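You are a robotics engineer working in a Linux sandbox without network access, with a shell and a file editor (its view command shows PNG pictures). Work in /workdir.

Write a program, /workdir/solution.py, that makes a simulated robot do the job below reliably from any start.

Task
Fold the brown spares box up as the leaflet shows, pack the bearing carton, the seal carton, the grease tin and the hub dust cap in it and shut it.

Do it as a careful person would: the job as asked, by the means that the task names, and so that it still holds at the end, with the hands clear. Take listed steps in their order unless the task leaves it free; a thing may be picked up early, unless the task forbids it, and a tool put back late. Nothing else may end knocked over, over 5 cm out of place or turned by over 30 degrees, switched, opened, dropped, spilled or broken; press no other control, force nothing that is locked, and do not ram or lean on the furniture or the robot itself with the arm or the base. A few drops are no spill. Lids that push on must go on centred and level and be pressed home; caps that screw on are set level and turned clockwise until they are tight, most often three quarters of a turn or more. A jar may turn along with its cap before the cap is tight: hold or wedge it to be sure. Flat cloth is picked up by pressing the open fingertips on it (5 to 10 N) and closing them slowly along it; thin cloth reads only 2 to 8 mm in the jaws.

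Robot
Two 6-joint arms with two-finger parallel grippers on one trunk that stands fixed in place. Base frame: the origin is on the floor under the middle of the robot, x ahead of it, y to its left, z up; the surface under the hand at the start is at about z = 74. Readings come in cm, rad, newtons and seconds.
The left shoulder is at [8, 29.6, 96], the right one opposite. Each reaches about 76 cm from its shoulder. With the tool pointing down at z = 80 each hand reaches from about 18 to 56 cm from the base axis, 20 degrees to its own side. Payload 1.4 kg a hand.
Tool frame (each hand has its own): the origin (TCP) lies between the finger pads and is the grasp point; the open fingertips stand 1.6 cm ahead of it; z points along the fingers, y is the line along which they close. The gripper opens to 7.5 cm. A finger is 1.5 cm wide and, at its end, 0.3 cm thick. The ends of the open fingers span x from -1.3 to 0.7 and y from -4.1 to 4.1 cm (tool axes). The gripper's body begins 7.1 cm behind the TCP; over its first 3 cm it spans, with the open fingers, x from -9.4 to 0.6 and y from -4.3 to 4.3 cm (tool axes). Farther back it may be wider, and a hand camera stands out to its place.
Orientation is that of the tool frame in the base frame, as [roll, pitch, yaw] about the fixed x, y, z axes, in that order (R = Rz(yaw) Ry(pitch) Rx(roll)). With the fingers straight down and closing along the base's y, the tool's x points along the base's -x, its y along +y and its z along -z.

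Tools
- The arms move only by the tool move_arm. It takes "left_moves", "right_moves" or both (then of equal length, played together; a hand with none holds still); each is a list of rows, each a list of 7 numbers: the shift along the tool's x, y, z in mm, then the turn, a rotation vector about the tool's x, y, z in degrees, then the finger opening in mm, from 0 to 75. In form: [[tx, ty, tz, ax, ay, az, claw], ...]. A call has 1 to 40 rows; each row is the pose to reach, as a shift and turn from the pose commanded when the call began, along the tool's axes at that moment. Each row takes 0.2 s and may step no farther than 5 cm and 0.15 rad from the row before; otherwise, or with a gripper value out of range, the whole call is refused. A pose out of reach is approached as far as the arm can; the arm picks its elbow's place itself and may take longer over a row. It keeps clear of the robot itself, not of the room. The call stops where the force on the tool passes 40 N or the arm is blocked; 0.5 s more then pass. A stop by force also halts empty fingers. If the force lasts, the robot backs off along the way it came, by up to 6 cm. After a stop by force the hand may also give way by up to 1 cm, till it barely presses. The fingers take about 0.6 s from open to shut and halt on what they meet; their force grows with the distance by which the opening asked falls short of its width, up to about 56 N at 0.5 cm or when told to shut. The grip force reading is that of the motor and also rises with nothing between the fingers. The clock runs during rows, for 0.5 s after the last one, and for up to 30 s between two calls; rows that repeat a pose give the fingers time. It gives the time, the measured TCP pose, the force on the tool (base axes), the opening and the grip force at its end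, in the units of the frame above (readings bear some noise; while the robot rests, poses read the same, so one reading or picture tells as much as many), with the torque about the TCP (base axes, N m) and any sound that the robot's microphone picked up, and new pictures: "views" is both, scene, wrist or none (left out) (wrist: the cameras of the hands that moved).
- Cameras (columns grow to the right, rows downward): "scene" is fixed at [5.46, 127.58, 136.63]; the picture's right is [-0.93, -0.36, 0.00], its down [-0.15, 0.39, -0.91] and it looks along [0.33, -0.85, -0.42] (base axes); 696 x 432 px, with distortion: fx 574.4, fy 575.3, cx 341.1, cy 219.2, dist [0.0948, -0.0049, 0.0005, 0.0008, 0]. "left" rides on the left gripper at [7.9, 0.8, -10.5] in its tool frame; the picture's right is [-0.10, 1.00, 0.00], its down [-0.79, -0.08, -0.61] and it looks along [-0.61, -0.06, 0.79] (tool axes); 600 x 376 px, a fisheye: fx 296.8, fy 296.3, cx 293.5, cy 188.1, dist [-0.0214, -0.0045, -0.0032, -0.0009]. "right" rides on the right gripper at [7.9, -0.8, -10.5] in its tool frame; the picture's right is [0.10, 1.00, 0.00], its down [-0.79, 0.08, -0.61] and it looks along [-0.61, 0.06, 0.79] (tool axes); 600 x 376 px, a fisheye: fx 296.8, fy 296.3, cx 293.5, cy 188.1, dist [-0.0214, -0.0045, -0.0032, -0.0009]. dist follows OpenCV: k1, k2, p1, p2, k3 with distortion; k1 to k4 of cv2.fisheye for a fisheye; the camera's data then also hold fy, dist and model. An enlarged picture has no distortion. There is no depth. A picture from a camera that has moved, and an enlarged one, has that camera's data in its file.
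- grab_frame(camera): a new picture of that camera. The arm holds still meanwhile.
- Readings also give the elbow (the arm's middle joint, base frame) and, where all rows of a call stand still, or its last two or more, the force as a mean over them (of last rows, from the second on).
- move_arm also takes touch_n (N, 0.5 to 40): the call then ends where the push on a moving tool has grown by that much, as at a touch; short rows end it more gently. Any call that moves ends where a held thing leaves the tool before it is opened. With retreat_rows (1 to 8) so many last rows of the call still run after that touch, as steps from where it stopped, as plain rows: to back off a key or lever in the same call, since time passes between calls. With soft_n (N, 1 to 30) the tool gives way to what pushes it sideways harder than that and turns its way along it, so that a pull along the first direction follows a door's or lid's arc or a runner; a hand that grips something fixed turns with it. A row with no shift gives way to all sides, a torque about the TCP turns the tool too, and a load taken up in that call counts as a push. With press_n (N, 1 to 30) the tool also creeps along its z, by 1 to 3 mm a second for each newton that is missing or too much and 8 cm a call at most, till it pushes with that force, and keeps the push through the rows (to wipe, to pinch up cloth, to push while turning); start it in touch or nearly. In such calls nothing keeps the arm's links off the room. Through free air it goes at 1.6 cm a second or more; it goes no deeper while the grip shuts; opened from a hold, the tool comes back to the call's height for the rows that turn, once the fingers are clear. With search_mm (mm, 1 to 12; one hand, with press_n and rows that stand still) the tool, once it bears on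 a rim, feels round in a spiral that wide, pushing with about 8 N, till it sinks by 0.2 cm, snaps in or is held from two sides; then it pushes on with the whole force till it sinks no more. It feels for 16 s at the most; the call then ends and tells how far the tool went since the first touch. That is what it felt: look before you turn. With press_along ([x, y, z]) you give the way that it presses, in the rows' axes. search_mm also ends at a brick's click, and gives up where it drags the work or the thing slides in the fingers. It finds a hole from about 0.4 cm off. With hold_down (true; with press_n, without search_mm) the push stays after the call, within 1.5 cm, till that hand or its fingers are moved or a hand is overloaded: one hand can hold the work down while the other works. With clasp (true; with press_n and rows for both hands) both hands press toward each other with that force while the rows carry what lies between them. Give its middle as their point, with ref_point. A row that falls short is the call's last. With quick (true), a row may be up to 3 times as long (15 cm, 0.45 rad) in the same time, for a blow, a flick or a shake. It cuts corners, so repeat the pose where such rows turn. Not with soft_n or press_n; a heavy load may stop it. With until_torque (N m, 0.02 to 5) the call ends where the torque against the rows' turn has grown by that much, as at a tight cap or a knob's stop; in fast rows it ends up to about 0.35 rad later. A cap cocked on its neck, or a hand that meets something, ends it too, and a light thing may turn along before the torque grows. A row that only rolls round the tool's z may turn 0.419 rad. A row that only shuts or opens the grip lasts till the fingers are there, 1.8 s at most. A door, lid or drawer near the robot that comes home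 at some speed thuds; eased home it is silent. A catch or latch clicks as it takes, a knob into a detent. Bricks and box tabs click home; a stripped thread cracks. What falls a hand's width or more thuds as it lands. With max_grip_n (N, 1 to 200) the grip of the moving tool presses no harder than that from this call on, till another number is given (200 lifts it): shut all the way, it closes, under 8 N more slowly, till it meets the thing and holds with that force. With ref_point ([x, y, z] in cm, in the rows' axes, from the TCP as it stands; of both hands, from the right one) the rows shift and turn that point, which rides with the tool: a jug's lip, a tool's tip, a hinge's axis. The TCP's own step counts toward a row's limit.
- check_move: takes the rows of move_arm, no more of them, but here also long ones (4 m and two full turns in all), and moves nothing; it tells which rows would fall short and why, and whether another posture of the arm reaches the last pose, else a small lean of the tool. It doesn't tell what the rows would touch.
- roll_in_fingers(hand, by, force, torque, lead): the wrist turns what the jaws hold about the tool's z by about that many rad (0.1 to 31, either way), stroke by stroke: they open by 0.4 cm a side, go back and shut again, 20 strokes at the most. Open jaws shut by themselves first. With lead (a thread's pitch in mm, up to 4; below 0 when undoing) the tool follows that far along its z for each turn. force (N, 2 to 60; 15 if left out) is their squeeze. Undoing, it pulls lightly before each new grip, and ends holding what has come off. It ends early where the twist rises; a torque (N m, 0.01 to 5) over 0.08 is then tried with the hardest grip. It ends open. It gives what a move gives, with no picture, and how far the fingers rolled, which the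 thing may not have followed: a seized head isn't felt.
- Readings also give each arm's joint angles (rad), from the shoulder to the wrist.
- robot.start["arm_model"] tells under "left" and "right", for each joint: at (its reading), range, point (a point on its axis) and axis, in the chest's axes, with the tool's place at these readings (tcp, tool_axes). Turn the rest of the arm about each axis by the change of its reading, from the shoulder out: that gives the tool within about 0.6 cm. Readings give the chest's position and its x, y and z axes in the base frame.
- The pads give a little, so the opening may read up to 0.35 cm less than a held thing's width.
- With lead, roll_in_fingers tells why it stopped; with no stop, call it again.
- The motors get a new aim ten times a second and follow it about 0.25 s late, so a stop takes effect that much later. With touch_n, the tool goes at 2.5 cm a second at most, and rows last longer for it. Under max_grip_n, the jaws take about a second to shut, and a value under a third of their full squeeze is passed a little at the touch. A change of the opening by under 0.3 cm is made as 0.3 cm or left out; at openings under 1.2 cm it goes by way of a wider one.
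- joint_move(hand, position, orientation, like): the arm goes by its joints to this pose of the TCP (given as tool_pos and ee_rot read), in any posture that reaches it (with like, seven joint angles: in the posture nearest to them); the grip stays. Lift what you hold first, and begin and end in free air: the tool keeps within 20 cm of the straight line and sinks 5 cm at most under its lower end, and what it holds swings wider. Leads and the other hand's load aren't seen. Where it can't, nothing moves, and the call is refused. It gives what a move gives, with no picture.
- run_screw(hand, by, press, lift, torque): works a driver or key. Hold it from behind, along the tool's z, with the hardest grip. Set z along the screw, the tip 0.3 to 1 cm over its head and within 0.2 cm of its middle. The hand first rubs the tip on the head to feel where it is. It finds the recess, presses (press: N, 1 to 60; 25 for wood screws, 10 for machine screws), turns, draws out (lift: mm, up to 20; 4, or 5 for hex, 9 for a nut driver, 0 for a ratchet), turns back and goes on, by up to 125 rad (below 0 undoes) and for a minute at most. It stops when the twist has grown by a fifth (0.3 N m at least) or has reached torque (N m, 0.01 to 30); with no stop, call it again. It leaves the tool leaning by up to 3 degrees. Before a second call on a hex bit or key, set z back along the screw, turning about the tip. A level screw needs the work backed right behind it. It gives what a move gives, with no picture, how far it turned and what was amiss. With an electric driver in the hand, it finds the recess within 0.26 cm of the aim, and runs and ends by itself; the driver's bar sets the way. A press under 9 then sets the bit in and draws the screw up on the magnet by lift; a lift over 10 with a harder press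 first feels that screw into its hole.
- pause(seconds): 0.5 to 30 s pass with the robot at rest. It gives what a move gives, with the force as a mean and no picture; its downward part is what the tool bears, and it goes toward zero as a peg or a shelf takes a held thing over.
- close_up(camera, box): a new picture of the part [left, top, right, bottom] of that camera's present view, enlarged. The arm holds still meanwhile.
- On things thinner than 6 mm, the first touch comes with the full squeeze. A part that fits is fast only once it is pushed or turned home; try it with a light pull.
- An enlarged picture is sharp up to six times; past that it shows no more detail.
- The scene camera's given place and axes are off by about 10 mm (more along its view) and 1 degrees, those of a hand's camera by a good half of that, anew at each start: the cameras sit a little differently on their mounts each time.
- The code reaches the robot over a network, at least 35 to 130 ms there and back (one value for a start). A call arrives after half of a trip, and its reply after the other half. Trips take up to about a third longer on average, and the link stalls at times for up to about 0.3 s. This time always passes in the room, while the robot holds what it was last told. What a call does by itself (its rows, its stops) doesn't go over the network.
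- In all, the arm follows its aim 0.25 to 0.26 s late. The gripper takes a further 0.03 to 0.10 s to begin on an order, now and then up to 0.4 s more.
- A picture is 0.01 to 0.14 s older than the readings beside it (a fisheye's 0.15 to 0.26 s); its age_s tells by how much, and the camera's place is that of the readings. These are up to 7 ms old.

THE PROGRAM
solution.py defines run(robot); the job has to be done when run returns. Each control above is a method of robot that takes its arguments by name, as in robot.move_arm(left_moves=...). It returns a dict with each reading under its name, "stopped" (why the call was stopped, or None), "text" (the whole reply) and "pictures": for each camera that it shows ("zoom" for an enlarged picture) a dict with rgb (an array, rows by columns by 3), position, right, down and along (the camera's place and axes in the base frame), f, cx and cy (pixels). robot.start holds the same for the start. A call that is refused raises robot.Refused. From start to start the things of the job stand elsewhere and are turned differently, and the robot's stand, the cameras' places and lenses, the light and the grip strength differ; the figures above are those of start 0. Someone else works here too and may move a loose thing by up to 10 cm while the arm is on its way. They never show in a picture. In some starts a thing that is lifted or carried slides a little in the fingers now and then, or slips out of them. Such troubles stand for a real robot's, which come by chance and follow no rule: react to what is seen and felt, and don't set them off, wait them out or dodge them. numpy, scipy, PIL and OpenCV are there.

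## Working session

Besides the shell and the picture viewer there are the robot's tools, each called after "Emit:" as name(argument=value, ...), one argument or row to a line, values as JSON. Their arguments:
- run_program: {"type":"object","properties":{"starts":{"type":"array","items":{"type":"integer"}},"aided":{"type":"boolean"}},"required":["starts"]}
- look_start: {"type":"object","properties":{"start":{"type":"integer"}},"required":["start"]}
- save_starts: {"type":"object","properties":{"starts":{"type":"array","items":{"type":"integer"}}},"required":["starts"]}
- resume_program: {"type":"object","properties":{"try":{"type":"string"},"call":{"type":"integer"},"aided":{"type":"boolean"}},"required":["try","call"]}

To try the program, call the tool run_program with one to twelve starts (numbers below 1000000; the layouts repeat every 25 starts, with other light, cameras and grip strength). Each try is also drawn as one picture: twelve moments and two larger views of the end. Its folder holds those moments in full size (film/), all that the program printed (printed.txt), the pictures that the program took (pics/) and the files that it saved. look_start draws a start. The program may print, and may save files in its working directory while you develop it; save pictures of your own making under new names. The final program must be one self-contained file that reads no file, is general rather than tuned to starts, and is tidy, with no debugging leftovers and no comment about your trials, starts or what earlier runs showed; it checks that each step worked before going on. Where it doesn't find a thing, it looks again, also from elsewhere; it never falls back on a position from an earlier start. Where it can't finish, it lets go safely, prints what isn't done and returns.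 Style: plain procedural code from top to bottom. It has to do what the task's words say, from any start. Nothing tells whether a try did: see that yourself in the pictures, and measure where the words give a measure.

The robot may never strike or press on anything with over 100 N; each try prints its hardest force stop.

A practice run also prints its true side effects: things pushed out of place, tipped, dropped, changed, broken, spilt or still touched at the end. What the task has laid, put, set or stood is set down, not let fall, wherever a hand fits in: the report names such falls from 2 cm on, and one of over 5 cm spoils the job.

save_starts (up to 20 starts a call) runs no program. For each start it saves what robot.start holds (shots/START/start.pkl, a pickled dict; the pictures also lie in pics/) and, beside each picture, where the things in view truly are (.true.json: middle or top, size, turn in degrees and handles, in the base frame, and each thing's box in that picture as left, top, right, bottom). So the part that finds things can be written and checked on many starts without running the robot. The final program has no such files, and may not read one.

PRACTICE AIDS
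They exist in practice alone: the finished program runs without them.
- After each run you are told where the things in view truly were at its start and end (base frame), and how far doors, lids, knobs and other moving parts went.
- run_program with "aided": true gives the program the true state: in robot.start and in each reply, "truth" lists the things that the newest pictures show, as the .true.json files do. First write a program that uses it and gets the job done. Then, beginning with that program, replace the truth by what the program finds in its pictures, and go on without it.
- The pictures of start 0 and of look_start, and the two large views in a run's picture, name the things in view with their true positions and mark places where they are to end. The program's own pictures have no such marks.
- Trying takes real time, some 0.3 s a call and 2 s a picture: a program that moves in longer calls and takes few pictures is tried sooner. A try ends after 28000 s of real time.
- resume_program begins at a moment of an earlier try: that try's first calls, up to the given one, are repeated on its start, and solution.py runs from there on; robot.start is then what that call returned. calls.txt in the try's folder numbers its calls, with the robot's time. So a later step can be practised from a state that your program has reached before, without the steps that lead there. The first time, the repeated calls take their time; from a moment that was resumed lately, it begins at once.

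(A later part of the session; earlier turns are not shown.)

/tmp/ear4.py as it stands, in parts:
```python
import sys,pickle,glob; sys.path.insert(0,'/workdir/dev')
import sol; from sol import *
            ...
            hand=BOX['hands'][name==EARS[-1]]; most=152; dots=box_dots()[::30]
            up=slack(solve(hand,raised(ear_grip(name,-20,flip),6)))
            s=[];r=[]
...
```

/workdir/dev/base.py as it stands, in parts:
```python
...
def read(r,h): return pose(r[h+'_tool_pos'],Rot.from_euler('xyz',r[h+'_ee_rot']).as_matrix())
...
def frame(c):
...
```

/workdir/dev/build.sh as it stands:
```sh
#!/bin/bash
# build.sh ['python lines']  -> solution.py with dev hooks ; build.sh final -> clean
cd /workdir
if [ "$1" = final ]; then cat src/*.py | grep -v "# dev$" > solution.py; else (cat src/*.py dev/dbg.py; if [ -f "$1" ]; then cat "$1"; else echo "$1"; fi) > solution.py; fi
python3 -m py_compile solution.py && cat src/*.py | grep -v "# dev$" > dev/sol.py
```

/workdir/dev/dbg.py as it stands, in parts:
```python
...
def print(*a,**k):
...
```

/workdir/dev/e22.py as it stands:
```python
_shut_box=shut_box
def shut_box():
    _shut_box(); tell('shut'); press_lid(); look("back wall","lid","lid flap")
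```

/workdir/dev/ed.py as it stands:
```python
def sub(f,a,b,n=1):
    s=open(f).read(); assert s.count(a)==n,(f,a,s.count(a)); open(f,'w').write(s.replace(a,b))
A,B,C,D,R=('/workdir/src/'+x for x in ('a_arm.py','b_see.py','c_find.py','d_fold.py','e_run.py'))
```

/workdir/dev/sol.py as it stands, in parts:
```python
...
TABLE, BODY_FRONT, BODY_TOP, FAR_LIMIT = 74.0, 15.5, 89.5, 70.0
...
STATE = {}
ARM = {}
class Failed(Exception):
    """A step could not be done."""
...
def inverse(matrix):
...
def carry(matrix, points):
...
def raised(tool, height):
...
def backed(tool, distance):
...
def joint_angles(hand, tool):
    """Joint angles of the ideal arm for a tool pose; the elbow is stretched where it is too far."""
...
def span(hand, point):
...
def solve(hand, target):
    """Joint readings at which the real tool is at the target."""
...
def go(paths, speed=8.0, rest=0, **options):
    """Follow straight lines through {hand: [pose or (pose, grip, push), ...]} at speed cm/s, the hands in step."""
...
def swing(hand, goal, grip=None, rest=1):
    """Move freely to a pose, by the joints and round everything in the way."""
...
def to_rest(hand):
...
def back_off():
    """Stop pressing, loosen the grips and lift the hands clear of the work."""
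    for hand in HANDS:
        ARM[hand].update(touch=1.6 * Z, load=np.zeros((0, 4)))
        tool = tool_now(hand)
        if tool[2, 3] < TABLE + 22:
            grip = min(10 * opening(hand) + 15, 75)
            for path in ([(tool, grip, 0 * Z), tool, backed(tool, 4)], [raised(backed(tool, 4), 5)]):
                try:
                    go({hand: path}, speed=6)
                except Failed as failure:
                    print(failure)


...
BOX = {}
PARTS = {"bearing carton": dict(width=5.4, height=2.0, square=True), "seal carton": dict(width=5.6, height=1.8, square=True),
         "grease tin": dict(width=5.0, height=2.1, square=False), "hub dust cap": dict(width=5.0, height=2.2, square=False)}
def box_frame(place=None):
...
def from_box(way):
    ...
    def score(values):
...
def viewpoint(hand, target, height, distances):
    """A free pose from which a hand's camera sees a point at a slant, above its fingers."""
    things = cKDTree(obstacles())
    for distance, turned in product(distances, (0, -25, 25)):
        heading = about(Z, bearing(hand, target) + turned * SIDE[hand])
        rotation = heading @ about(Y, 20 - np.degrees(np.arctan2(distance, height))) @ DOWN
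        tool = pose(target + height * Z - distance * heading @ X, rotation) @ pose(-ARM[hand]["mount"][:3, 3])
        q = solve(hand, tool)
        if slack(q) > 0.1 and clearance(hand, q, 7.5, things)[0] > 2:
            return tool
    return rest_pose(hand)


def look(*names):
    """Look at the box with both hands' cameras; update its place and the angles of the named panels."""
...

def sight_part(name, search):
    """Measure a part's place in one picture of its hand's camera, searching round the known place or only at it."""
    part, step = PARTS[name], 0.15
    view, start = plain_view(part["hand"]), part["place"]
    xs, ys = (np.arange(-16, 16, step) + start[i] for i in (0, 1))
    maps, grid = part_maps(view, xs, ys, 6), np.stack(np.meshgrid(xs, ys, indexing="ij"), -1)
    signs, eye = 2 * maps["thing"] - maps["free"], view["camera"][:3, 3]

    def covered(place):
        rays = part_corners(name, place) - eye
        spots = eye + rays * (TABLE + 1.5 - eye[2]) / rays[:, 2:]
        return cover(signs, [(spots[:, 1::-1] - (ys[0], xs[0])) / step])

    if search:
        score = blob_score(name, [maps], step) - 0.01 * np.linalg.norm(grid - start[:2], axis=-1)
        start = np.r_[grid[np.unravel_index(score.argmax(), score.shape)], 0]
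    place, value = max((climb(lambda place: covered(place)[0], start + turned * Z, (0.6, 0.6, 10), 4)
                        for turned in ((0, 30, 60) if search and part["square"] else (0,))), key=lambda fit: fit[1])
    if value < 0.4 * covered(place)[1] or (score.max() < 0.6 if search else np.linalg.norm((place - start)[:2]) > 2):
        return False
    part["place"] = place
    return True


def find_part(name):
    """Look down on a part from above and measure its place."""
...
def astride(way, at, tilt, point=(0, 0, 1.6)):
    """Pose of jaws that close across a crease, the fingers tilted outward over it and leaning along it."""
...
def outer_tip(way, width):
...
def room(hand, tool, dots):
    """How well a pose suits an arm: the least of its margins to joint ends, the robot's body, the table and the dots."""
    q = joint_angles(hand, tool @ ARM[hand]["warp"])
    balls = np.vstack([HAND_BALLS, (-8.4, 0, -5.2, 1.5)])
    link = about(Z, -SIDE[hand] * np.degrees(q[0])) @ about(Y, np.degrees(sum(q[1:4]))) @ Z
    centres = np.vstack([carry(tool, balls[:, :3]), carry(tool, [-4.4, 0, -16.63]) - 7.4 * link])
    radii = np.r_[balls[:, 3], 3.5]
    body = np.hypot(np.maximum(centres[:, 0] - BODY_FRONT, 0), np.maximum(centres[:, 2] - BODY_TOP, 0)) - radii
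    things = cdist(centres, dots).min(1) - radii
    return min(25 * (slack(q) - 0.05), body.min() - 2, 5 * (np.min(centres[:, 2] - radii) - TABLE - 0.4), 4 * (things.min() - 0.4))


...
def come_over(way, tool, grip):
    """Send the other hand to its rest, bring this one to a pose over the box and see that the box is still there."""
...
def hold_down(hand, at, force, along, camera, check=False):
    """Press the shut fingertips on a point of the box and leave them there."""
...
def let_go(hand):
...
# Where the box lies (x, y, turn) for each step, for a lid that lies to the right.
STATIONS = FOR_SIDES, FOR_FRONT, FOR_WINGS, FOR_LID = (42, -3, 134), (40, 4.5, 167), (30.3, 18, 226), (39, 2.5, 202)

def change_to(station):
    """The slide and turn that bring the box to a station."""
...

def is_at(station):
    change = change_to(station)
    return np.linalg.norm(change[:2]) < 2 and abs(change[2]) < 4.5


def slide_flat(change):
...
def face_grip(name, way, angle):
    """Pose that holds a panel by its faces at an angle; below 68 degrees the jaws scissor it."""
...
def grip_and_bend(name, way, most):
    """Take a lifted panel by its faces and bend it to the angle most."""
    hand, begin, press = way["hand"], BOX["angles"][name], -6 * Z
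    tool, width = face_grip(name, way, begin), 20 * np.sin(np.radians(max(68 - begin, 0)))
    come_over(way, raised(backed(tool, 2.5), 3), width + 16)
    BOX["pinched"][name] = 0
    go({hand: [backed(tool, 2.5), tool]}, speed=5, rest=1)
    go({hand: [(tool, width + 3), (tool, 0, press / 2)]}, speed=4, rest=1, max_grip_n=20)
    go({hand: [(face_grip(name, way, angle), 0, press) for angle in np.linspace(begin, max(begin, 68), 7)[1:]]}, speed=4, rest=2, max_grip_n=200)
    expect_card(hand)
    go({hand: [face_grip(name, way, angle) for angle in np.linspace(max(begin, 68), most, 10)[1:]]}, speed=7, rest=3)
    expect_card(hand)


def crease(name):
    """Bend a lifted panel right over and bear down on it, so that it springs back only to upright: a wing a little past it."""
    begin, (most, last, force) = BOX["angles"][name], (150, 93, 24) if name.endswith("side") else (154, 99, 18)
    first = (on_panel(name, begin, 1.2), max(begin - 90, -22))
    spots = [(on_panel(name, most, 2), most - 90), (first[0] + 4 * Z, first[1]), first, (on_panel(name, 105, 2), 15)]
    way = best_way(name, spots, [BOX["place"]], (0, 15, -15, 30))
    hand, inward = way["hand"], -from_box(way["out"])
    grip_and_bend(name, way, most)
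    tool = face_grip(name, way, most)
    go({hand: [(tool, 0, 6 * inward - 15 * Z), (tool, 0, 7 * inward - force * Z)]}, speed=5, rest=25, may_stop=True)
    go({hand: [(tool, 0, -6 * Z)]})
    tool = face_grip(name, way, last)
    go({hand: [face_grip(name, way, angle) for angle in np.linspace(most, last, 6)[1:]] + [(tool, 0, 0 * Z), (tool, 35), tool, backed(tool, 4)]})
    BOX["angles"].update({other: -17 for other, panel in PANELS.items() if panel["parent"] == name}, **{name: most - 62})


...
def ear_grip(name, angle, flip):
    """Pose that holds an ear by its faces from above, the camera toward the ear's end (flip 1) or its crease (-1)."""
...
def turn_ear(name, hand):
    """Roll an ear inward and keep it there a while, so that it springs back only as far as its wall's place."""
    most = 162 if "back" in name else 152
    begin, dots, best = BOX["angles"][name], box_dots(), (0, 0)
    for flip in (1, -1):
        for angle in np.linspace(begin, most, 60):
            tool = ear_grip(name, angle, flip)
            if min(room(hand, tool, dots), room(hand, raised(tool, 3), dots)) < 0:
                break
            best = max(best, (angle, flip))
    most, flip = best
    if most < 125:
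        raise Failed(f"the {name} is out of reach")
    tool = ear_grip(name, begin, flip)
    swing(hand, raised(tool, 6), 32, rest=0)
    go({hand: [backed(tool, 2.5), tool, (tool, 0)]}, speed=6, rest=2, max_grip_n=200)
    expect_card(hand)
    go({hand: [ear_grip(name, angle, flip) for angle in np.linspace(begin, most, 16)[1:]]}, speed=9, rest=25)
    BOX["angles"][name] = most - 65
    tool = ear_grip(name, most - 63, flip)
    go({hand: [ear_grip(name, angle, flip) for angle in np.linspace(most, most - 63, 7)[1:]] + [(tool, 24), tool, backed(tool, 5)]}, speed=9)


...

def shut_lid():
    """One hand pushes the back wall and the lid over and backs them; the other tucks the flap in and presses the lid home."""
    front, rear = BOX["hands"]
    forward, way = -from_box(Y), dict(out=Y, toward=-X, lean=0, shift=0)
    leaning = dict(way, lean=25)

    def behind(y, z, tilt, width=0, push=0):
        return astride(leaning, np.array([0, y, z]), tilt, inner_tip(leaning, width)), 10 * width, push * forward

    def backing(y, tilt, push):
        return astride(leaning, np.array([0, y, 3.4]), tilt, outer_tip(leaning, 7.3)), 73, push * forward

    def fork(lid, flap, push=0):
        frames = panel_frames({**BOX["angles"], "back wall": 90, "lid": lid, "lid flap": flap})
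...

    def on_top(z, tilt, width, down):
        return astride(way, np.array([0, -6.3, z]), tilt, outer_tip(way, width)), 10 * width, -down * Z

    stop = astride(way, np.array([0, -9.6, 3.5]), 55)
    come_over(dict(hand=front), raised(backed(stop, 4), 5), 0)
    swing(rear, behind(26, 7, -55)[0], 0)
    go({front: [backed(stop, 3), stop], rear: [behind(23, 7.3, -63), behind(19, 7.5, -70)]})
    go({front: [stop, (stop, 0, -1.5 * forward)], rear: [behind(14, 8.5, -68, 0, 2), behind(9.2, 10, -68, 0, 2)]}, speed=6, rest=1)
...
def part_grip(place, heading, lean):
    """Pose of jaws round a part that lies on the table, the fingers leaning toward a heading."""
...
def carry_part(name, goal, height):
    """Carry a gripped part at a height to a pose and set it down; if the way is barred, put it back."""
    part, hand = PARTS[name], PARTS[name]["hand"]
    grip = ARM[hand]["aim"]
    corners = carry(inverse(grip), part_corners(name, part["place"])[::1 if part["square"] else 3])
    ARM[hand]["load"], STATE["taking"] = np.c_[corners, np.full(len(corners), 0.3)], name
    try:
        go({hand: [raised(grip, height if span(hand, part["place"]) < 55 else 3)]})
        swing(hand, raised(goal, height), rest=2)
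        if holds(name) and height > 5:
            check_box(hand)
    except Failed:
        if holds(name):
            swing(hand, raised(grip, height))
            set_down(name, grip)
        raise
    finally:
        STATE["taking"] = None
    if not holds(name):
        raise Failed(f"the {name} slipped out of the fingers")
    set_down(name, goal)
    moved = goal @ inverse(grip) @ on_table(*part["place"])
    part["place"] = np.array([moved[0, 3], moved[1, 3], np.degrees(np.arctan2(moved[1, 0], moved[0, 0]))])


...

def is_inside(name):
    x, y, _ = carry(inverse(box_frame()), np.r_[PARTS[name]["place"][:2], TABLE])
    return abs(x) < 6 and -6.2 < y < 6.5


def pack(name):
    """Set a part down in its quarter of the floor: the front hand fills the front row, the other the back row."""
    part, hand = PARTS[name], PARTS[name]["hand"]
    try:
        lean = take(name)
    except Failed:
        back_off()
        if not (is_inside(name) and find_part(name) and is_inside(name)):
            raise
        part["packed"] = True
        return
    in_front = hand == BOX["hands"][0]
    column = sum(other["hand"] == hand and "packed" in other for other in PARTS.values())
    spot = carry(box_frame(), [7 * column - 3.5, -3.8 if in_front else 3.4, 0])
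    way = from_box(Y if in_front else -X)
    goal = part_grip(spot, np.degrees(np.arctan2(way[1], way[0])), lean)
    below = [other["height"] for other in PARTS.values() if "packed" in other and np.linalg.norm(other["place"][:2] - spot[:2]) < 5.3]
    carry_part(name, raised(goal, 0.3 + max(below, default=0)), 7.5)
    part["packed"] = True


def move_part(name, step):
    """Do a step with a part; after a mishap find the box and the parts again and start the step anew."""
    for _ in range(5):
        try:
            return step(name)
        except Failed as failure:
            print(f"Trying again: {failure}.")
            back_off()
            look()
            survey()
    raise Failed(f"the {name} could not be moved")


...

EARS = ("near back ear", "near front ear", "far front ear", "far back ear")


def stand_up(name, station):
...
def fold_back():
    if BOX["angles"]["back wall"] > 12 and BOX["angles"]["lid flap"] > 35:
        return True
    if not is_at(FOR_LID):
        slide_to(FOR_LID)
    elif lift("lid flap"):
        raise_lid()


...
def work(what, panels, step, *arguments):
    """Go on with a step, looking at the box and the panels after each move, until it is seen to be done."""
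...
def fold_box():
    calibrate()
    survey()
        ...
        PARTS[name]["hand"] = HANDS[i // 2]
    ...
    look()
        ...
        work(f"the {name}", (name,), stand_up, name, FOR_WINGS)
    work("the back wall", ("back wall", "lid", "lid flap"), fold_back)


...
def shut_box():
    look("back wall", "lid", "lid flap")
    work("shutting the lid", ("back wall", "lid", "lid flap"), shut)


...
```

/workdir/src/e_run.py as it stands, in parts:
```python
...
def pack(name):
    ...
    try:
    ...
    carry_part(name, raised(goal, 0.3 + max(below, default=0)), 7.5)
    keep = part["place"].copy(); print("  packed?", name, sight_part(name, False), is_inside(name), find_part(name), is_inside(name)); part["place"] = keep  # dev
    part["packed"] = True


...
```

```bash
cd /workdir; python3 - <<'E'
import sys; sys.path.insert(0,'/workdir/dev')
from ed import *
# ears
sub(D,"""            tool = ear_grip(name, angle, flip)
            if min(room(hand, tool, dots), room(hand, raised(tool, 3), dots)) < 0:
                break
""","""            if room(hand, ear_grip(name, angle, flip), dots) < -1.2:
                break
""")
sub(D,"swing(hand, raised(tool, 6), 32, rest=0)","swing(hand, raised(tool, 4.5), 32)")
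sub(D,"(40, 4.5, 167)","(40, 5.2, 167)")
# exact station after a reach failure
sub(D,"""def is_at(station):
    change = change_to(station)
    return np.linalg.norm(change[:2]) < 2 and abs(change[2]) < 4.5
""","""def is_at(station):
    \"\"\"Whether the box lies at a station. When something was just out of reach, it has to lie there more exactly.\"\"\"
    change, play_left = change_to(station), 0.3 if STATE.pop("out of reach", False) else 1
    return np.linalg.norm(change[:2]) < 2 * play_left and abs(change[2]) < 4.5 * play_left
""".replace("play_left","share"))
sub(R,"""            print(f"Trying again: {failure}.")
            back_off()
            look(*panels)
""","""            print(f"Trying again: {failure}.")
            STATE["out of reach"] = "reach" in str(failure)
            back_off()
            look(*panels)
""")
# back wall
sub(R,"""    if BOX["angles"]["back wall"] > 12 and BOX["angles"]["lid flap"] > 35:
""","""    back, lid, flap = (BOX["angles"][name] for name in LID_ROW)
    if back > 12 and back + lid + flap > 75:
""")
sub(R,'''EARS = ("near back ear", "near front ear", "far front ear", "far back ear")
''','''EARS = ("near back ear", "near front ear", "far front ear", "far back ear")
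LID_ROW = ("back wall", "lid", "lid flap")
''')
sub(R,'''work("the back wall", ("back wall", "lid", "lid flap"), fold_back)''','''work("the back wall", LID_ROW, fold_back)''')
sub(R,'''    look("back wall", "lid", "lid flap")
    work("shutting the lid", ("back wall", "lid", "lid flap"), shut)''','''    look(*LID_ROW)
    work("shutting the lid", LID_ROW, shut)''')
# packing check
sub(R,'''def is_inside(name):
    x, y, _ = carry(inverse(box_frame()), np.r_[PARTS[name]["place"][:2], TABLE])
    return abs(x) < 6 and -6.2 < y < 6.5


''','')
sub(C,'''def sight_part(name, search):''','''def is_inside(place):
    x, y, _ = carry(inverse(box_frame()), np.r_[place[:2], TABLE])
    return abs(x) < 6.3 and -6.5 < y < 6.8


def sight_part(name, search):''')
sub(C,'''    if value < 0.4 * covered(place)[1] or (score.max() < 0.6 if search else np.linalg.norm((place - start)[:2]) > 2):
''','''    least = (0.1 if is_inside(place) else 0.4) * covered(place)[1]  # bright metal mirrors the card round it
    if value <= least or (score.max() < 0.6 if search else np.linalg.norm((place - start)[:2]) > 2):
''')
sub(R,'''        if not (is_inside(name) and find_part(name) and is_inside(name)):''','''        if not (is_inside(part["place"]) and find_part(name) and is_inside(part["place"])):''')
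sub(R,'''    keep = part["place"].copy(); print("  packed?", name, sight_part(name, False), is_inside(name), find_part(name), is_inside(name)); part["place"] = keep  # dev
''','''    if not ((sight_part(name, False) or find_part(name)) and is_inside(part["place"])):
        raise Failed(f"the {name} is not in the box")
''')
# pressing the lid
sub(D,'''    def on_top(z, tilt, width, down):
        return astride(way, np.array([0, -6.3, z]), tilt, outer_tip(way, width)), 10 * width, -down * Z

''','')
sub(D,'''def shut_lid():''','''def on_top(z, tilt, width, down):
    """Waypoint with one fingertip on the front of the lid and the other over the wall top, which ends the push."""
    way = dict(out=Y, toward=-X, lean=0, shift=0)
    return astride(way, np.array([0, -6.3, z]), tilt, outer_tip(way, width)), 10 * width, -down * Z


def shut_lid():''')
sub(D,'''    front, rear = BOX["hands"]
    to_rest(rear)
    hold_down(front, (0, -6.3, 5.8), 10, -Z, X)
    let_go(front)''','''    hand = BOX["hands"][0]
    come_over(dict(hand=hand), on_top(14, 0, 2.3, 0)[0], 23)
    go({hand: [on_top(7, 0, 2.3, 3), on_top(5.8, 0, 2.3, 8)]}, speed=4, rest=3)
    go({hand: [on_top(6, 0, 2.3, 0), on_top(14, 0, 2.3, 0)]})''')
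E
dev/build.sh ''; sed -i 's/raised(ear_grip(name,-20,flip),6)/raised(ear_grip(name,-20,flip),4.5)/; s/for off in (.*/for off in ((0,0,0),(0.3,-0.4,-2),(1,0,0),(1,-1,-3),(2,0,0),(-1,0,0),(0,-1,0),(0,0,-4),(0,0,3),(0,0,4.5)):/' /tmp/ear4.py; python3 /tmp/ear4.py
```

```text
25
(0, 0, 0) near ba up 0.53 s 0.40 r 0.6 | near fr up 0.07 s 0.07 r 0.5 | far fro up 0.13 s 0.22 r 4.4 | far bac up 0.23 s 0.15 r 2.4
(0.3, -0.4, -2) near ba up 0.54 s 0.44 r 0.5 | near fr up 0.11 s 0.11 r 1.5 | far fro up 0.07 s 0.20 r 3.8 | far bac up 0.25 s 0.12 r 1.8
(1, 0, 0) near ba up 0.52 s 0.42 r 1.6 | near fr up 0.08 s 0.08 r 0.7 | far fro up 0.06 s 0.21 r 3.9 | far bac up 0.18 s 0.16 r 2.7
(1, -1, -3) near ba up 0.53 s 0.46 r 0.9 | near fr up 0.12 s 0.12 r 1.7 | far fro up -0.09 s 0.13 r 1.9 | far bac up 0.25 s 0.12 r 1.8
(2, 0, 0) near ba up 0.51 s 0.44 r 2.6 | near fr up 0.09 s 0.09 r 0.9 | far fro up -0.11 s 0.12 r 1.8 | far bac up 0.12 s 0.17 r 2.9
(-1, 0, 0) near ba up 0.54 s 0.39 r -0.4 | near fr up 0.06 s 0.06 r 0.3 | far fro up 0.18 s 0.23 r 4.6 | far bac up 0.27 s 0.14 r 2.2
(0, -1, 0) near ba up 0.51 s 0.39 r 0.6 | near fr up 0.04 s 0.03 r -0.4 | far fro up 0.10 s 0.24 r 4.8 | far bac up 0.25 s 0.16 r 2.9
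(0, 0, -4) near ba up 0.57 s 0.48 r -0.3 | near fr up 0.17 s 0.17 r 3.0 | far fro up 0.08 s 0.17 r 2.9 | far bac up 0.28 s 0.08 r 0.7
(0, 0, 3) near ba up 0.50 s 0.35 r 1.4 | near fr up -0.01 s -0.01 r -1.5 | far fro up 0.16 s 0.27 r 5.5 | far bac up 0.19 s 0.20 r 3.7
(0, 0, 4.5) near ba up 0.49 s 0.32 r 1.8 | near fr up -0.05 s -0.05 r -2.5 | far fro up 0.18 s 0.29 r 6.0 | far bac up 0.17 s 0.22 r 4.3
```

```bash
cd /workdir; dev/L 062_start19 92 102; cat dev/L | head -30; ls runs/062_start19
```

```text
92 t210 l 6 tip 0.7 -26.2 4.2 aim 0.7 -26.2 3.8 rot -0 0 0 F 13 6 1 o 7.47 q 0.04 1.23 0.66 0.98 1.95 0.88 
94 t212 l 5 tip 1.3 -27.8 0.2 aim 0.2 -28.1 0.6 rot 1 -2 0 F 1 0 3 o 7.47 q 0.01 1.41 0.45 1.05 1.94 0.85 
95 t215 l 5 tip 0.4 -28.0 0.5 aim 0.2 -28.1 0.6 rot 1 -0 -0 F -2 -0 3 o 5.43 q 0.01 1.43 0.40 1.04 1.93 0.84 
96 t217 l 8 tip 1.0 -26.3 2.6 aim 0.8 -26.1 4.0 rot -0 -0 0 F 0 -1 -2 o 6.93 q 0.04 1.27 0.64 0.98 1.95 0.88 
97 t222 l 17 tip 14.6 4.6 24.6 aim 14.7 4.5 24.7 rot 0 -0 -0 F -7 -0 4 o 6.93 q 0.56 0.21 1.52 1.12 1.52 -0.00 
98 t227 r 22 tip 1.3 20.0 23.9 aim 1.1 19.9 24.1 rot 0 -0 -0 F 4 7 -3 o 5.82 q 0.52 0.32 1.38 1.09 1.41 -0.62 
101 t232 r 20 tip 0.1 50.6 24.0 aim -0.0 50.5 24.0 rot -0 0 0 F -6 -2 3 o 5.82 q -0.33 -0.01 1.77 1.34 1.62 -0.07 
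102 t236 l 16 tip 39.1 -19.4 25.0 aim 38.9 -19.4 25.0 rot 0 -0 0 F -4 -4 2 o 7.5 q -0.49 0.03 1.70 1.47 1.55 -0.29 
#!/usr/bin/env python3
# dev/L run first last : calls of a run
import sys,glob,pickle,numpy as np
sys.path.insert(0,'/workdir/dev')
from sol import *
d=pickle.load(open(glob.glob(f'/workdir/runs/{sys.argv[1]}*')[0]+'/log.pkl','rb'))
g=lambda v,n=1:' '.join(f'{x:.{n}f}' for x in v)
for e in d['log']:
    if int(sys.argv[2])<=e['n']<=int(sys.argv[3]) and 'time_s' in e['r'] and e['name']!='grab_frame':
        r=e['r']; F=inverse(on_table(*e['box']['place'])@np.diag([e['box']['mirror'],1,1,1])) if len(sys.argv)<5 else np.eye(4)
        for h in HANDS:
            m=e['args'].get(h+'_moves')
            if m or e['args'].get('hand')==h:
                T,A=F@e['tool'][h],F@e['aim'][h]
                print(e['n'],f"t{r['time_s']:.0f}",h[0],len(m or []),'tip',g(carry(T,1.6*Z)),'aim',g(carry(A,1.6*Z)),'rot',g(np.degrees(turn_vector(T[:3,:3]@A[:3,:3].T)),0),'F',g(F[:3,:3]@r[h+'_wrist_force'],0),'o',r[h+'_opening'],'q',g(np.delete(r[h+'_joint angles'],2),2),(r['stopped'] or '')[:60])
calls.txt
film
film.png
log.pkl
marks.pkl
out.txt
pics
printed.txt
solution.py
```

```bash
cd /workdir; python3 - <<'E'
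import sys; sys.path.insert(0,'/workdir/dev')
from ed import *
sub(D,'''    q = joint_angles(hand, tool @ ARM[hand]["warp"])
    balls = np.vstack''','''    q = solve(hand, tool)
    balls = np.vstack''')
sub(R,'''    try:
        go({hand: [raised(grip, height if span(hand, part["place"]) < 55 else 3)]})
        swing''','''    lifted = raised(grip, height if span(hand, part["place"]) < 55 else 3)
    try:
        go({hand: [lifted]})
        swing''')
sub(R,'''            swing(hand, raised(grip, height))
''','''            swing(hand, lifted)
''')
E
dev/build.sh ''; cat dev/dry; sed -n 120,200p dev/dbg.py; for n in 19 13 12; do ( time dev/dry $n ) 2>&1 | grep -E '!|Try|Not|Err|route|calls|real|way|ear|grip' ; done
```

```text
#!/bin/bash
# dev/dry start [tail] [exp]: dry-run of the built program
cd /workdir; cat src/*.py dev/dbg.py ${3:-/dev/null} > /tmp/dry_solution_$1.py && cd /tmp && OMP_NUM_THREADS=1 OPENBLAS_NUM_THREADS=1 DRY=$1 python3 -c "
import runpy,types,pickle
g=runpy.run_path('/tmp/dry_solution_$1.py'); g['run'](types.SimpleNamespace(start=pickle.load(open('/workdir/shots/$1/start.pkl','rb'))))" 2>&1 | uniq | cut -c1-200 | tail -${2:-200}
        STATE['clicks']=2
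        STATE['reading']=R; return R
    tell=peek=snap=save=check_box=expect_card=lambda *a,**k:None
    holds=sight_part=lambda *a:True
    def _things():
        o={}
        for f in glob.glob(f'/workdir/shots/{DRY}/pics/*.true.json'):
            t=json.load(open(f))
            for x in (t['things'] if isinstance(t,dict) else t): o[x['name']]=x
        return o
    def calibrate():
        t=_things()['brown spares box']
        BOX.update(pinched=dict.fromkeys(PANELS,0),angles=dict.fromkeys(PANELS,0.0),place=np.array([*t['centre'][:2],t['yaw']]))
        BOX["mirror"] = 1 if np.cos(np.radians(BOX["place"][2])) < 0 else -1
        BOX["hands"] = HANDS[::BOX["mirror"]]
        for h in HANDS:
            ARM[h]["mount"] = inverse(read_tool(h)) @ camera_pose(STATE["robot"].start["pictures"][h]); swing(h,rest_pose(h))
        STATE['gauge']=np.eye(4); print('box',BOX['place'],BOX['mirror'])
    def survey():
        for k,x in _things().items():
            if k in PARTS and 'place' not in PARTS[k]: PARTS[k]['place']=np.array([*x['centre'][:2],x['yaw']]); print(' ',k,PARTS[k]['place'])
        c=carry(box_frame(),8*Y)[1]; STATE['busy']=cKDTree([(x,y) for x in range(14,90) for y in (max(c-57,-68),min(c+60,70))])
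    def look(*names):
        for hand in sorted(HANDS, key=lambda hand: ARM[hand]["aim"][2, 3]):
            v=viewpoint(hand, carry(box_frame(), (0, 6, 3)), 30,(26, 32, 20, 38, 14, 8, 2))
            if gap(v,rest_pose(hand))[0]<0.01: print('  ! no viewpoint',hand)
            swing(hand, v, rest=2)
        print(f"[{STATE['n']}] t{STATE['reading']['time_s']:.0f} {STATE.get('stage')}",np.round(BOX['place'],1))
    _shut_lid=shut_lid
    def shut_lid():
        _shut_lid(); BOX['angles'].update({'back wall':89,'lid':90})
    _pinch_up=pinch_up
    def pinch_up(name):
        _pinch_up(name); BOX['angles'][name]=26; return True
def _skipping(f,after=None):
    def g(*a):
        if SKIP: return
        f(*a)
        if after: after()
    return g
calibrate=_skipping(calibrate,lambda:(gauge(),mark('survey')))
_survey=survey
def survey():
    if SKIP and SKIP[0]!='survey': return
    SKIP.clear(); _survey()
    for k in PARTS:
        if k in TRUE:
            e=PARTS[k]['place'][:2]-gauged([*TRUE[k]['centre'][:2],0])[:2]
            if np.abs(e).max()>1: print('  survey err',k,e.round(1))
look=_skipping(look)
_work=work
STOP=[]
def _staged(what,step):
    def marked(*a):
        mark(what)
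        if what in STOP: raise KeyboardInterrupt
        return step(*a)
    return marked
def work(what,panels,step,*a):
    if SKIP and SKIP[0]!=what: return
    SKIP.clear(); _work(what,panels,_staged(what,step),*a)
_move_part=move_part
def move_part(name,step):
    what=f'{step.__name__} {name}'
    if SKIP and SKIP[0]!=what: return
    SKIP.clear(); print(f"[{STATE['n']}]",what); _move_part(name,_staged(what,step))
_run=run; _start_arms=start_arms
RESUME=None
def start_arms(robot):
    if RESUME: restore(robot,*RESUME)
    else: _start_arms(robot)
def run(robot):
    t=time.process_time()
    try: _run(robot); tell('end')
    except KeyboardInterrupt: print('stopped at',STATE['stage'],STATE['n'])
    except Exception: print(traceback.format_exc()[-1500:])
    finally: save(); print('calls',STATE['n'],'t',round(STATE['reading']['time_s']),'cpu',round(time.process_time()-t))
  bearing carton [ 72.3  32.6 -43. ]
  grip grease tin 3.0 0 12
[13] park bearing carton
  grip bearing carton 3.0 27 48
  park bearing carton 3.6 [51 38]
  grip hub dust cap 3.0 0 12
  grip seal carton 3.0 -60 12
[59] t140 the near side wall [ 43.4  -1.5 136.8]
[67] t163 the near side wall [ 42.2  -2.8 134.4]
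  way near side right [0, -1] 0 -4 6
[81] t197 the near side wall [ 42.2  -2.8 134.4]
  way near side right [0, -1] 15 4 4.7
[92] t235 the near side wall [ 42.2  -2.8 134.4]
  way far side right [0, -1] 0 -4 6
  way far side right [0, -1] 15 0 3.6
  way near side left [0, 1] 0 0 6
  way far side right [0, -1] 15 -4 6
  way inner wall left [-1, 0] 8 -2 5.7
  ear near back ear left -1 162
  ear near front ear left -1 152
  ear far front ear left 1 152
[160] t454 the ears [ 40.    5.2 167. ]
  ear far back ear right 1 162
[172] t499 the ears [ 40.    5.2 167. ]
  way near side left [0, 1] -15 4 4.0
  way far side left [0, 1] 30 0 6
  way far lid wing left [0, 1] 14 -3.5 6
  way far lid wing left [0, 1] 30 0 -1.5
  ! grip_and_bend:1308 crease:1319 {'table': (0.11, 'l rail row20/21')}
  ! crease:1321 stand_up:1716 {'table': (0.11, 'l rail row27/28')}
  ! crease:1323 stand_up:1716 {'table': (0.11, 'l rail row1/2')}
  way near lid wing left [0, 1] 14 -3.5 6
[254] t729 the near lid wing [ 30.3  18.  226. ]
  way near lid wing left [0, 1] 15 -3.5 -1.1
[265] t768 the near lid wing [ 30.3  18.  226. ]
  way near side right [0, 1] -15 4 4.0
  way far side left [0, 1] 15 0 6
  way lid flap right [-1, 0] 0 -3.5 5.6
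[308] pack bearing carton
  grip bearing carton 3.0 18 12
  grip seal carton 3.0 0 12
  grip grease tin 3.0 0 12
  grip hub dust cap 3.0 0 12
calls 370 t 1067 cpu 44
real	0m44.930s
  bearing carton [  35.9   19.7 -155. ]
  grip hub dust cap 3.0 0 40
  grip grease tin 3.0 0 30
  grip seal carton 3.0 43 12
[36] park bearing carton
  grip bearing carton 3.0 44 12
  park bearing carton 3.5 [50 42]
[49] t106 park bearing carton [ 37.8 -10.6 -32. ]
[57] t136 the near side wall [41.4  1.  34.3]
[65] t158 the near side wall [41.9  2.7 44.2]
  way near side left [0, -1] 0 -4 5.7
[79] t192 the near side wall [41.9  2.7 44.2]
  way near side left [0, -1] 15 4 4.7
[90] t230 the near side wall [41.9  2.7 44.2]
  way far side left [0, -1] 0 -4 6
  way far side left [0, -1] 15 0 3.6
  way near side left [0, -1] 0 0 6
  way far side left [0, -1] 15 -4 6
  way inner wall right [-1, 0] 8 -2 5.7
  ear near back ear right -1 162
  ear near front ear right -1 152
  ear far front ear right 1 152
[158] t449 the ears [40.  -5.2 13. ]
  ear far back ear left 1 162
[170] t494 the ears [40.  -5.2 13. ]
  way near side right [0, 1] -15 4 4.0
  way far side right [0, 1] 30 0 6
  way far lid wing right [0, 1] 14 -3.5 6
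  way far lid wing right [0, 1] 30 0 -1.5
  ! grip_and_bend:1308 crease:1319 {'table': (0.11, 'r rail row20/21')}
  ! crease:1321 stand_up:1716 {'table': (0.11, 'r rail row27/28')}
  ! crease:1323 stand_up:1716 {'table': (0.11, 'r rail row1/2')}
  way near lid wing right [0, 1] 14 -3.5 6
[252] t725 the near lid wing [ 30.3 -18.  -46. ]
  way near lid wing right [0, 1] 15 -3.5 -1.1
[263] t764 the near lid wing [ 30.3 -18.  -46. ]
  way near side left [0, 1] -15 4 4.0
  way far side right [0, 1] 15 0 6
  way lid flap left [-1, 0] 0 -3.5 5.6
  grip grease tin 3.0 0 12
  grip hub dust cap 3.0 0 12
[329] pack bearing carton
  grip bearing carton 3.0 0 12
  grip seal carton 3.0 0 12
calls 369 t 1067 cpu 43
real	0m43.194s
  bearing carton [ 75.2  20.9 149. ]
  grip hub dust cap 3.0 0 12
  grip seal carton 3.0 -25 12
[25] park bearing carton
  grip bearing carton -6.5 -24 12
  grip bearing carton 3.0 -24 40
  park bearing carton 3.3 [52 35]
  grip grease tin 3.0 30 12
[61] t149 the near side wall [  42.9   -2.7 -216.7]
[69] t171 the near side wall [  42.1   -3.  -224.6]
  way near side right [0, -1] 0 -4 5.9
[83] t205 the near side wall [  42.1   -3.  -224.6]
  way near side right [0, -1] 15 4 4.7
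[94] t243 the near side wall [  42.1   -3.  -224.6]
  way far side right [0, -1] 0 -4 6
  way far side right [0, -1] 15 0 3.6
  way near side left [0, 1] 0 0 6
  way far side right [0, -1] 15 -4 6
  way inner wall left [-1, 0] 8 -2 5.7
  ear near back ear left -1 162
  ear near front ear left -1 152
  ear far front ear left 1 152
[162] t462 the ears [  40.     5.2 -193. ]
  ear far back ear right 1 162
[174] t507 the ears [  40.     5.2 -193. ]
  way near side left [0, 1] -15 4 4.0
  way far side left [0, 1] 30 0 6
  way far lid wing left [0, 1] 14 -3.5 6
  way far lid wing left [0, 1] 30 0 -1.5
  ! grip_and_bend:1308 crease:1319 {'table': (0.11, 'l rail row20/21')}
  ! crease:1321 stand_up:1716 {'table': (0.11, 'l rail row27/28')}
  ! crease:1323 stand_up:1716 {'table': (0.11, 'l rail row1/2')}
  way near lid wing left [0, 1] 14 -3.5 6
[256] t738 the near lid wing [  30.3   18.  -134. ]
  way near lid wing left [0, 1] 15 -3.5 -1.1
[267] t777 the near lid wing [  30.3   18.  -134. ]
  way near side right [0, 1] -15 4 4.0
  way far side left [0, 1] 15 0 6
  way lid flap right [-1, 0] 0 -3.5 5.6
[310] pack bearing carton
  grip bearing carton 3.0 0 12
  grip seal carton 3.0 0 12
  grip grease tin 3.0 0 12
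  grip hub dust cap 3.0 0 12
calls 372 t 1078 cpu 43
real	0m43.741s
```

```bash
cd /workdir; dev/build.sh final; cat > dev/lint.py <<'E'
import ast,re,sys
src=open('/workdir/solution.py').read(); t=ast.parse(src)
loads={}
for n in ast.walk(t):
    if isinstance(n,ast.Name) and isinstance(n.ctx,ast.Load): loads[n.id]=loads.get(n.id,0)+1
for n in t.body:
    names=[]
    if isinstance(n,(ast.FunctionDef,ast.ClassDef)): names=[n.name]
    elif isinstance(n,ast.Assign): names=[x.id for tg in n.targets for x in ast.walk(tg) if isinstance(x,ast.Name)]
    elif isinstance(n,(ast.Import,ast.ImportFrom)): names=[a.asname or a.name for a in n.names]
    for k in names:
        if k not in loads: print('unused top',k)
for f in ast.walk(t):
    if isinstance(f,ast.FunctionDef):
        st={x.id for x in ast.walk(f) if isinstance(x,ast.Name) and isinstance(x.ctx,ast.Store)}|{a.arg for a in f.args.args}
        ld={x.id for x in ast.walk(f) if isinstance(x,ast.Name) and isinstance(x.ctx,ast.Load)}
        for k in st-ld-{'_'}: print('unused local',f.name,k)
for i,l in enumerate(src.splitlines(),1):
    if len(l)>140: print('long',i,len(l),l[:80])
for i,l in enumerate(src.splitlines(),1):
    if '#' in l and not l.startswith('# ---'): print('comment',i,l[l.index('#'):])
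keys=set(re.findall(r'STATE(?:\[|\.get\(|\.pop\()"([\w ]+)"',src)); print(keys)
print(len(src.splitlines()),'lines')
E
python3 dev/lint.py; grep -n 'print(' solution.py
```

```text
unused top run
long 1294 145     go({hand: [(face_grip(name, way, angle), 0, press) for angle in np.linspace(
long 1312 145     go({hand: [face_grip(name, way, angle) for angle in np.linspace(most, last, 
long 1346 141     go({hand: [ear_grip(name, angle, flip) for angle in np.linspace(most, most -
comment 99 # the arm counts as blocked when the tool trails its command by 15 cm
comment 100 # Expected size of each error of an arm: foot (6), joint zeros (6), hand on the wrist (6), play (6), sag (6).
comment 103 # Balls (x, y, z, radius) that hold the hand behind its fingers, in the tool frame.
comment 256 # a stop also ends the push of the hand that holds the work down
comment 877 # panels in a row are searched by their angles to the table
comment 1040 # bright metal mirrors the card round it
comment 1158 # Where the box lies (x, y, turn) for each step, for a lid that lies to the right.
comment 1255 # the fingertip has slid into the crease already
comment 1423 # strokes of the jaws that follow the clicks and work the tabs right down
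comment 1507 # the arms keep clear of an open lid till it is seen to be shut
comment 1742 # the flap is in, but not yet home
comment 1744 # a wing may have caught on a side wall that leans in
{'places', 'busy', 'lid tried', 'views', 'robot', 'reading', 'taking', 'clicks', 'out of reach'}
1812 lines
446:                    print(failure)
1674:            print(f"Trying again: {failure}.")
1762:            print(f"Trying again: {failure}.")
1804:        print("The box is folded, packed and shut.")
1806:        print(f"Not done: {', '.join(to_do)}, because {failure}.")
1812:            print(f"The {hand} hand stays where it is: {failure}.")
```

```bash
cd /workdir; grep -h 'Trying again' runs/0[56]*_start*/out.txt runs/064*/printed.txt | sed 's/stopped in row [0-9]* //' | cut -c1-110 | sort | uniq -c | sort -rn; grep -l 'has moved' runs/0[56]*_start*/out.txt
```

```text
     15 Trying again: the left hand missed the card.
     11 Trying again: a move was cut short: (left hand): the arm was blocked (hand on something outside); the commande
     10 Trying again: the right hand is at the end of its reach.
      7 Trying again: a move was cut short: (left hand): the force on the tool passed its limit at 40 N (the readings 
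      6 Trying again: the left hand is at the end of its reach.
      6 Trying again: the box has moved.
      6 Trying again: a move was cut short: (right hand): the force on the tool passed its limit at 40 N (the readings
      6 Trying again: a move was cut short: (right hand): the arm was blocked (hand on something outside); the command
      4 Trying again: the seal carton slipped out of the fingers.
      4 Trying again: the bearing carton is not where it was.
      3 Trying again: the hub dust cap slipped out of the fingers.
      3 Trying again: the bearing carton slipped out of the fingers.
      2 Trying again: the right hand missed the card.
      2 Trying again: the grease tin slipped out of the fingers.
      2 Trying again: the far front ear is out of reach.
      1 Trying again: the grip missed the bearing carton.
      1 Trying again: a pose is out of the left hand's reach.
      1 Trying again: a move was cut short: out of reach.
      1 Trying again: a move was cut short: (left hand): the arm was blocked; the commanded pose is now the measured o
runs/061_start10/out.txt
runs/061_start11/out.txt
runs/061_start14/out.txt
```

```bash
cd /workdir; grep -B4 -A3 'has moved' runs/061_start1[014]/out.txt | cut -c1-190 | head -70; grep -B5 -A8 'not where it was' runs/06[237]*/out.txt | cut -c1-170 | head -60
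```

```text
runs/061_start10/out.txt-  way far side right [0, 1] 0 -4 6
runs/061_start10/out.txt-    check right [-0.2 -0.2  0.9] gain 1781
runs/061_start10/out.txt-[668] t1633 shutting the lid: 39.1,-1.6,-26 err 0.5,1.0,-3.9 sh 0.83 B=64(46) lid=7(31) flap=-48(51)
runs/061_start10/out.txt-    check right [-0.7 -0.8  3.9] gain 6412
runs/061_start10/out.txt:Trying again: the box has moved.
runs/061_start10/out.txt-[677] t1658 shutting the lid: 39.1,-1.6,-24 err 0.4,1.0,-2.9 sh 0.83 B=64(46) lid=6(31) flap=-44(51)
runs/061_start10/out.txt-    check right [-1.1 -0.6  2.2] gain 5054
runs/061_start10/out.txt:Trying again: the box has moved.
runs/061_start10/out.txt-[686] t1684 shutting the lid: 39.0,-1.7,-25 err 0.4,0.9,-3.2 sh 0.82 B=64(46) lid=6(31) flap=-45(51)
runs/061_start10/out.txt-    check right [-0.5 -0.7  3.4] gain 4803
runs/061_start10/out.txt:Trying again: the box has moved.
runs/061_start10/out.txt-[695] t1709 shutting the lid: 39.0,-1.8,-24 err 0.4,0.8,-1.9 sh 0.82 B=63(46) lid=6(31) flap=-42(51)
runs/061_start10/out.txt-    check right [-0.7 -0.6  1.8] gain 3888
runs/061_start10/out.txt-    (703) backed: box 39.7,-1.6,-22 nBe=94 fBe=93 top=80 inn=99 B=91 lid=58 flap=51 | l tip(-0.4 6.6 6.3) F(-0 -3 -4) o7.28 r tip(0.1 -9.7 3.2) F(-0 4 -1) o0.0
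--
runs/061_start11/out.txt-  way far side left [0, 1] 0 -4 6
runs/061_start11/out.txt-    check left [-0.1  0.3 -2.2] gain 3089
runs/061_start11/out.txt-[696] t1777 shutting the lid: 39.6,1.7,-155 err 0.3,-1.0,2.4 sh 0.78 B=56(43) lid=10(23) flap=-36(70) fW=92(81)
runs/061_start11/out.txt-    check left [-0.7  0.9 -2. ] gain 5036
runs/061_start11/out.txt:Trying again: the box has moved.
runs/061_start11/out.txt-[705] t1802 shutting the lid: 39.6,1.8,-156 err 0.3,-0.9,1.4 sh 0.80 B=56(43) lid=10(23) flap=-31(70) fW=92(81)
runs/061_start11/out.txt-    check left [-0.6  0.8 -1.3] gain 3942
runs/061_start11/out.txt-    (713) backed: box 40.8,2.5,-153 top=80 inn=100 B=91 lid=39 fW=81 | l tip(-0.1 -9.8 3.1) F(-0 5 -1) o0.0 r tip(-1.5 8.1 7.6) F(-3 -9 -9) o7.32
--
runs/061_start14/out.txt-[469] bearing carton 38.3,53.2 err 0.1,0.0,3 score 1.49 q 1.00
runs/061_start14/out.txt-  grip bearing carton 3.0 4 12
runs/061_start14/out.txt-[472] bearing carton 38.4,53.5 err 0.2,0.3,-1 score 0.00 q 1.00
runs/061_start14/out.txt-    check left [ 0.6 -1.2 -0.7] gain 12762
runs/061_start14/out.txt:Trying again: the box has moved.
runs/061_start14/out.txt-[488] t1203 pack bearing carton: 39.1,3.1,-157 err -0.5,1.1,-0.2 sh 0.93 
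runs/061_start14/out.txt-  survey bearing carton [37.6 52.8] 1.65 next 1.00
runs/061_start14/out.txt-  survey seal carton [42.8 42.8] 1.69 next 1.00
--
runs/061_start14/out.txt-[509] bearing carton 37.7,53.3 err 0.0,0.1,4 score 1.50 q 1.00
runs/061_start14/out.txt-  grip bearing carton 3.0 6 12
runs/061_start14/out.txt-[512] bearing carton 37.7,53.5 err 0.1,0.3,-3 score 0.00 q 1.00
runs/061_start14/out.txt-    check left [ 0.7 -1.2 -0.2] gain 11933
runs/061_start14/out.txt:Trying again: the box has moved.
```

```bash
cd /workdir; python3 - <<'E'
import sys; sys.path.insert(0,'/workdir/dev')
from ed import *
sub(C,'''def is_inside(place):
    x, y, _ = carry(inverse(box_frame()), np.r_[place[:2], TABLE])
    return''','''def on_floor(place):
    """A place on the table as x and y of the box frame."""
    return carry(inverse(box_frame()), np.r_[place[:2], TABLE])[:2]


def is_inside(place):
    x, y = on_floor(place)
    return''')
sub(R,'''        part["packed"] = True
        return
''','''        part["packed"] = on_floor(part["place"])  # it has slipped into the box, and there it may stay
        return
''')
sub(R,'''    spot = carry(box_frame(), [7 * column - 3.5, -3.8 if in_front else 3.4, 0])
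    way = from_box(Y if in_front else -X)
    goal = part_grip(spot, np.degrees(np.arctan2(way[1], way[0])), lean)
    below = [other["height"] for other in PARTS.values() if "packed" in other and np.linalg.norm(other["place"][:2] - spot[:2]) < 5.3]
''','''    spot, way = np.array([7 * column - 3.5, -3.8 if in_front else 3.4]), from_box(Y if in_front else -X)
    goal = part_grip(carry(box_frame(), [*spot, 0]), np.degrees(np.arctan2(way[1], way[0])), lean)
    below = [other["height"] for other in PARTS.values() if "packed" in other and np.linalg.norm(other["packed"] - spot) < 5.3]
''')
sub(R,'''        raise Failed(f"the {name} is not in the box")
    part["packed"] = True''','''        raise Failed(f"the {name} is not in the box")
    part["packed"] = spot''')
sub(D,'''    go({hand: [(face_grip(name, way, angle), 0, press) for angle in np.linspace(begin, max(begin, 68), 7)[1:]]}, speed=4, rest=2, max_grip_n=200)
''','''    go({hand: [(face_grip(name, way, angle), 0, press) for angle in np.linspace(begin, max(begin, 68), 7)[1:]]},
       speed=4, rest=2, max_grip_n=200)
''')
sub(D,'''    tool = face_grip(name, way, last)
    go({hand: [face_grip(name, way, angle) for angle in np.linspace(most, last, 6)[1:]] + [(tool, 0, 0 * Z), (tool, 35), tool, backed(tool, 4)]})
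''','''    *path, tool = [face_grip(name, way, angle) for angle in np.linspace(most, last, 6)[1:]]
    go({hand: [*path, tool, (tool, 0, 0 * Z), (tool, 35), tool, backed(tool, 4)]})
''')
sub(D,'''    tool = ear_grip(name, most - 63, flip)
    go({hand: [ear_grip(name, angle, flip) for angle in np.linspace(most, most - 63, 7)[1:]] + [(tool, 24), tool, backed(tool, 5)]}, speed=9)
''','''    *path, tool = [ear_grip(name, angle, flip) for angle in np.linspace(most, most - 63, 7)[1:]]
    go({hand: [*path, tool, (tool, 24), tool, backed(tool, 5)]}, speed=9)
''')
sub(R,'''    except Failed as failure:
        print(f"Not done''','''    except Exception as failure:
        print(f"Not done''')
E
cat >> dev/e22.py <<'E'
E
dev/build.sh dev/e22.py; dev/dry 6 400 dev/e22.py | grep -E '!|Try|Not|Err|route|calls|packed'
```

```text
  ! grip_and_bend:1314 crease:1325 {'table': (0.11, 'r rail row20/21')}
  ! crease:1327 stand_up:1721 {'table': (0.11, 'r rail row27/28')}
  ! crease:1329 stand_up:1721 {'table': (0.11, 'r rail row1/2')}
The box is folded, packed and shut.
calls 363 t 1068 cpu 39
```

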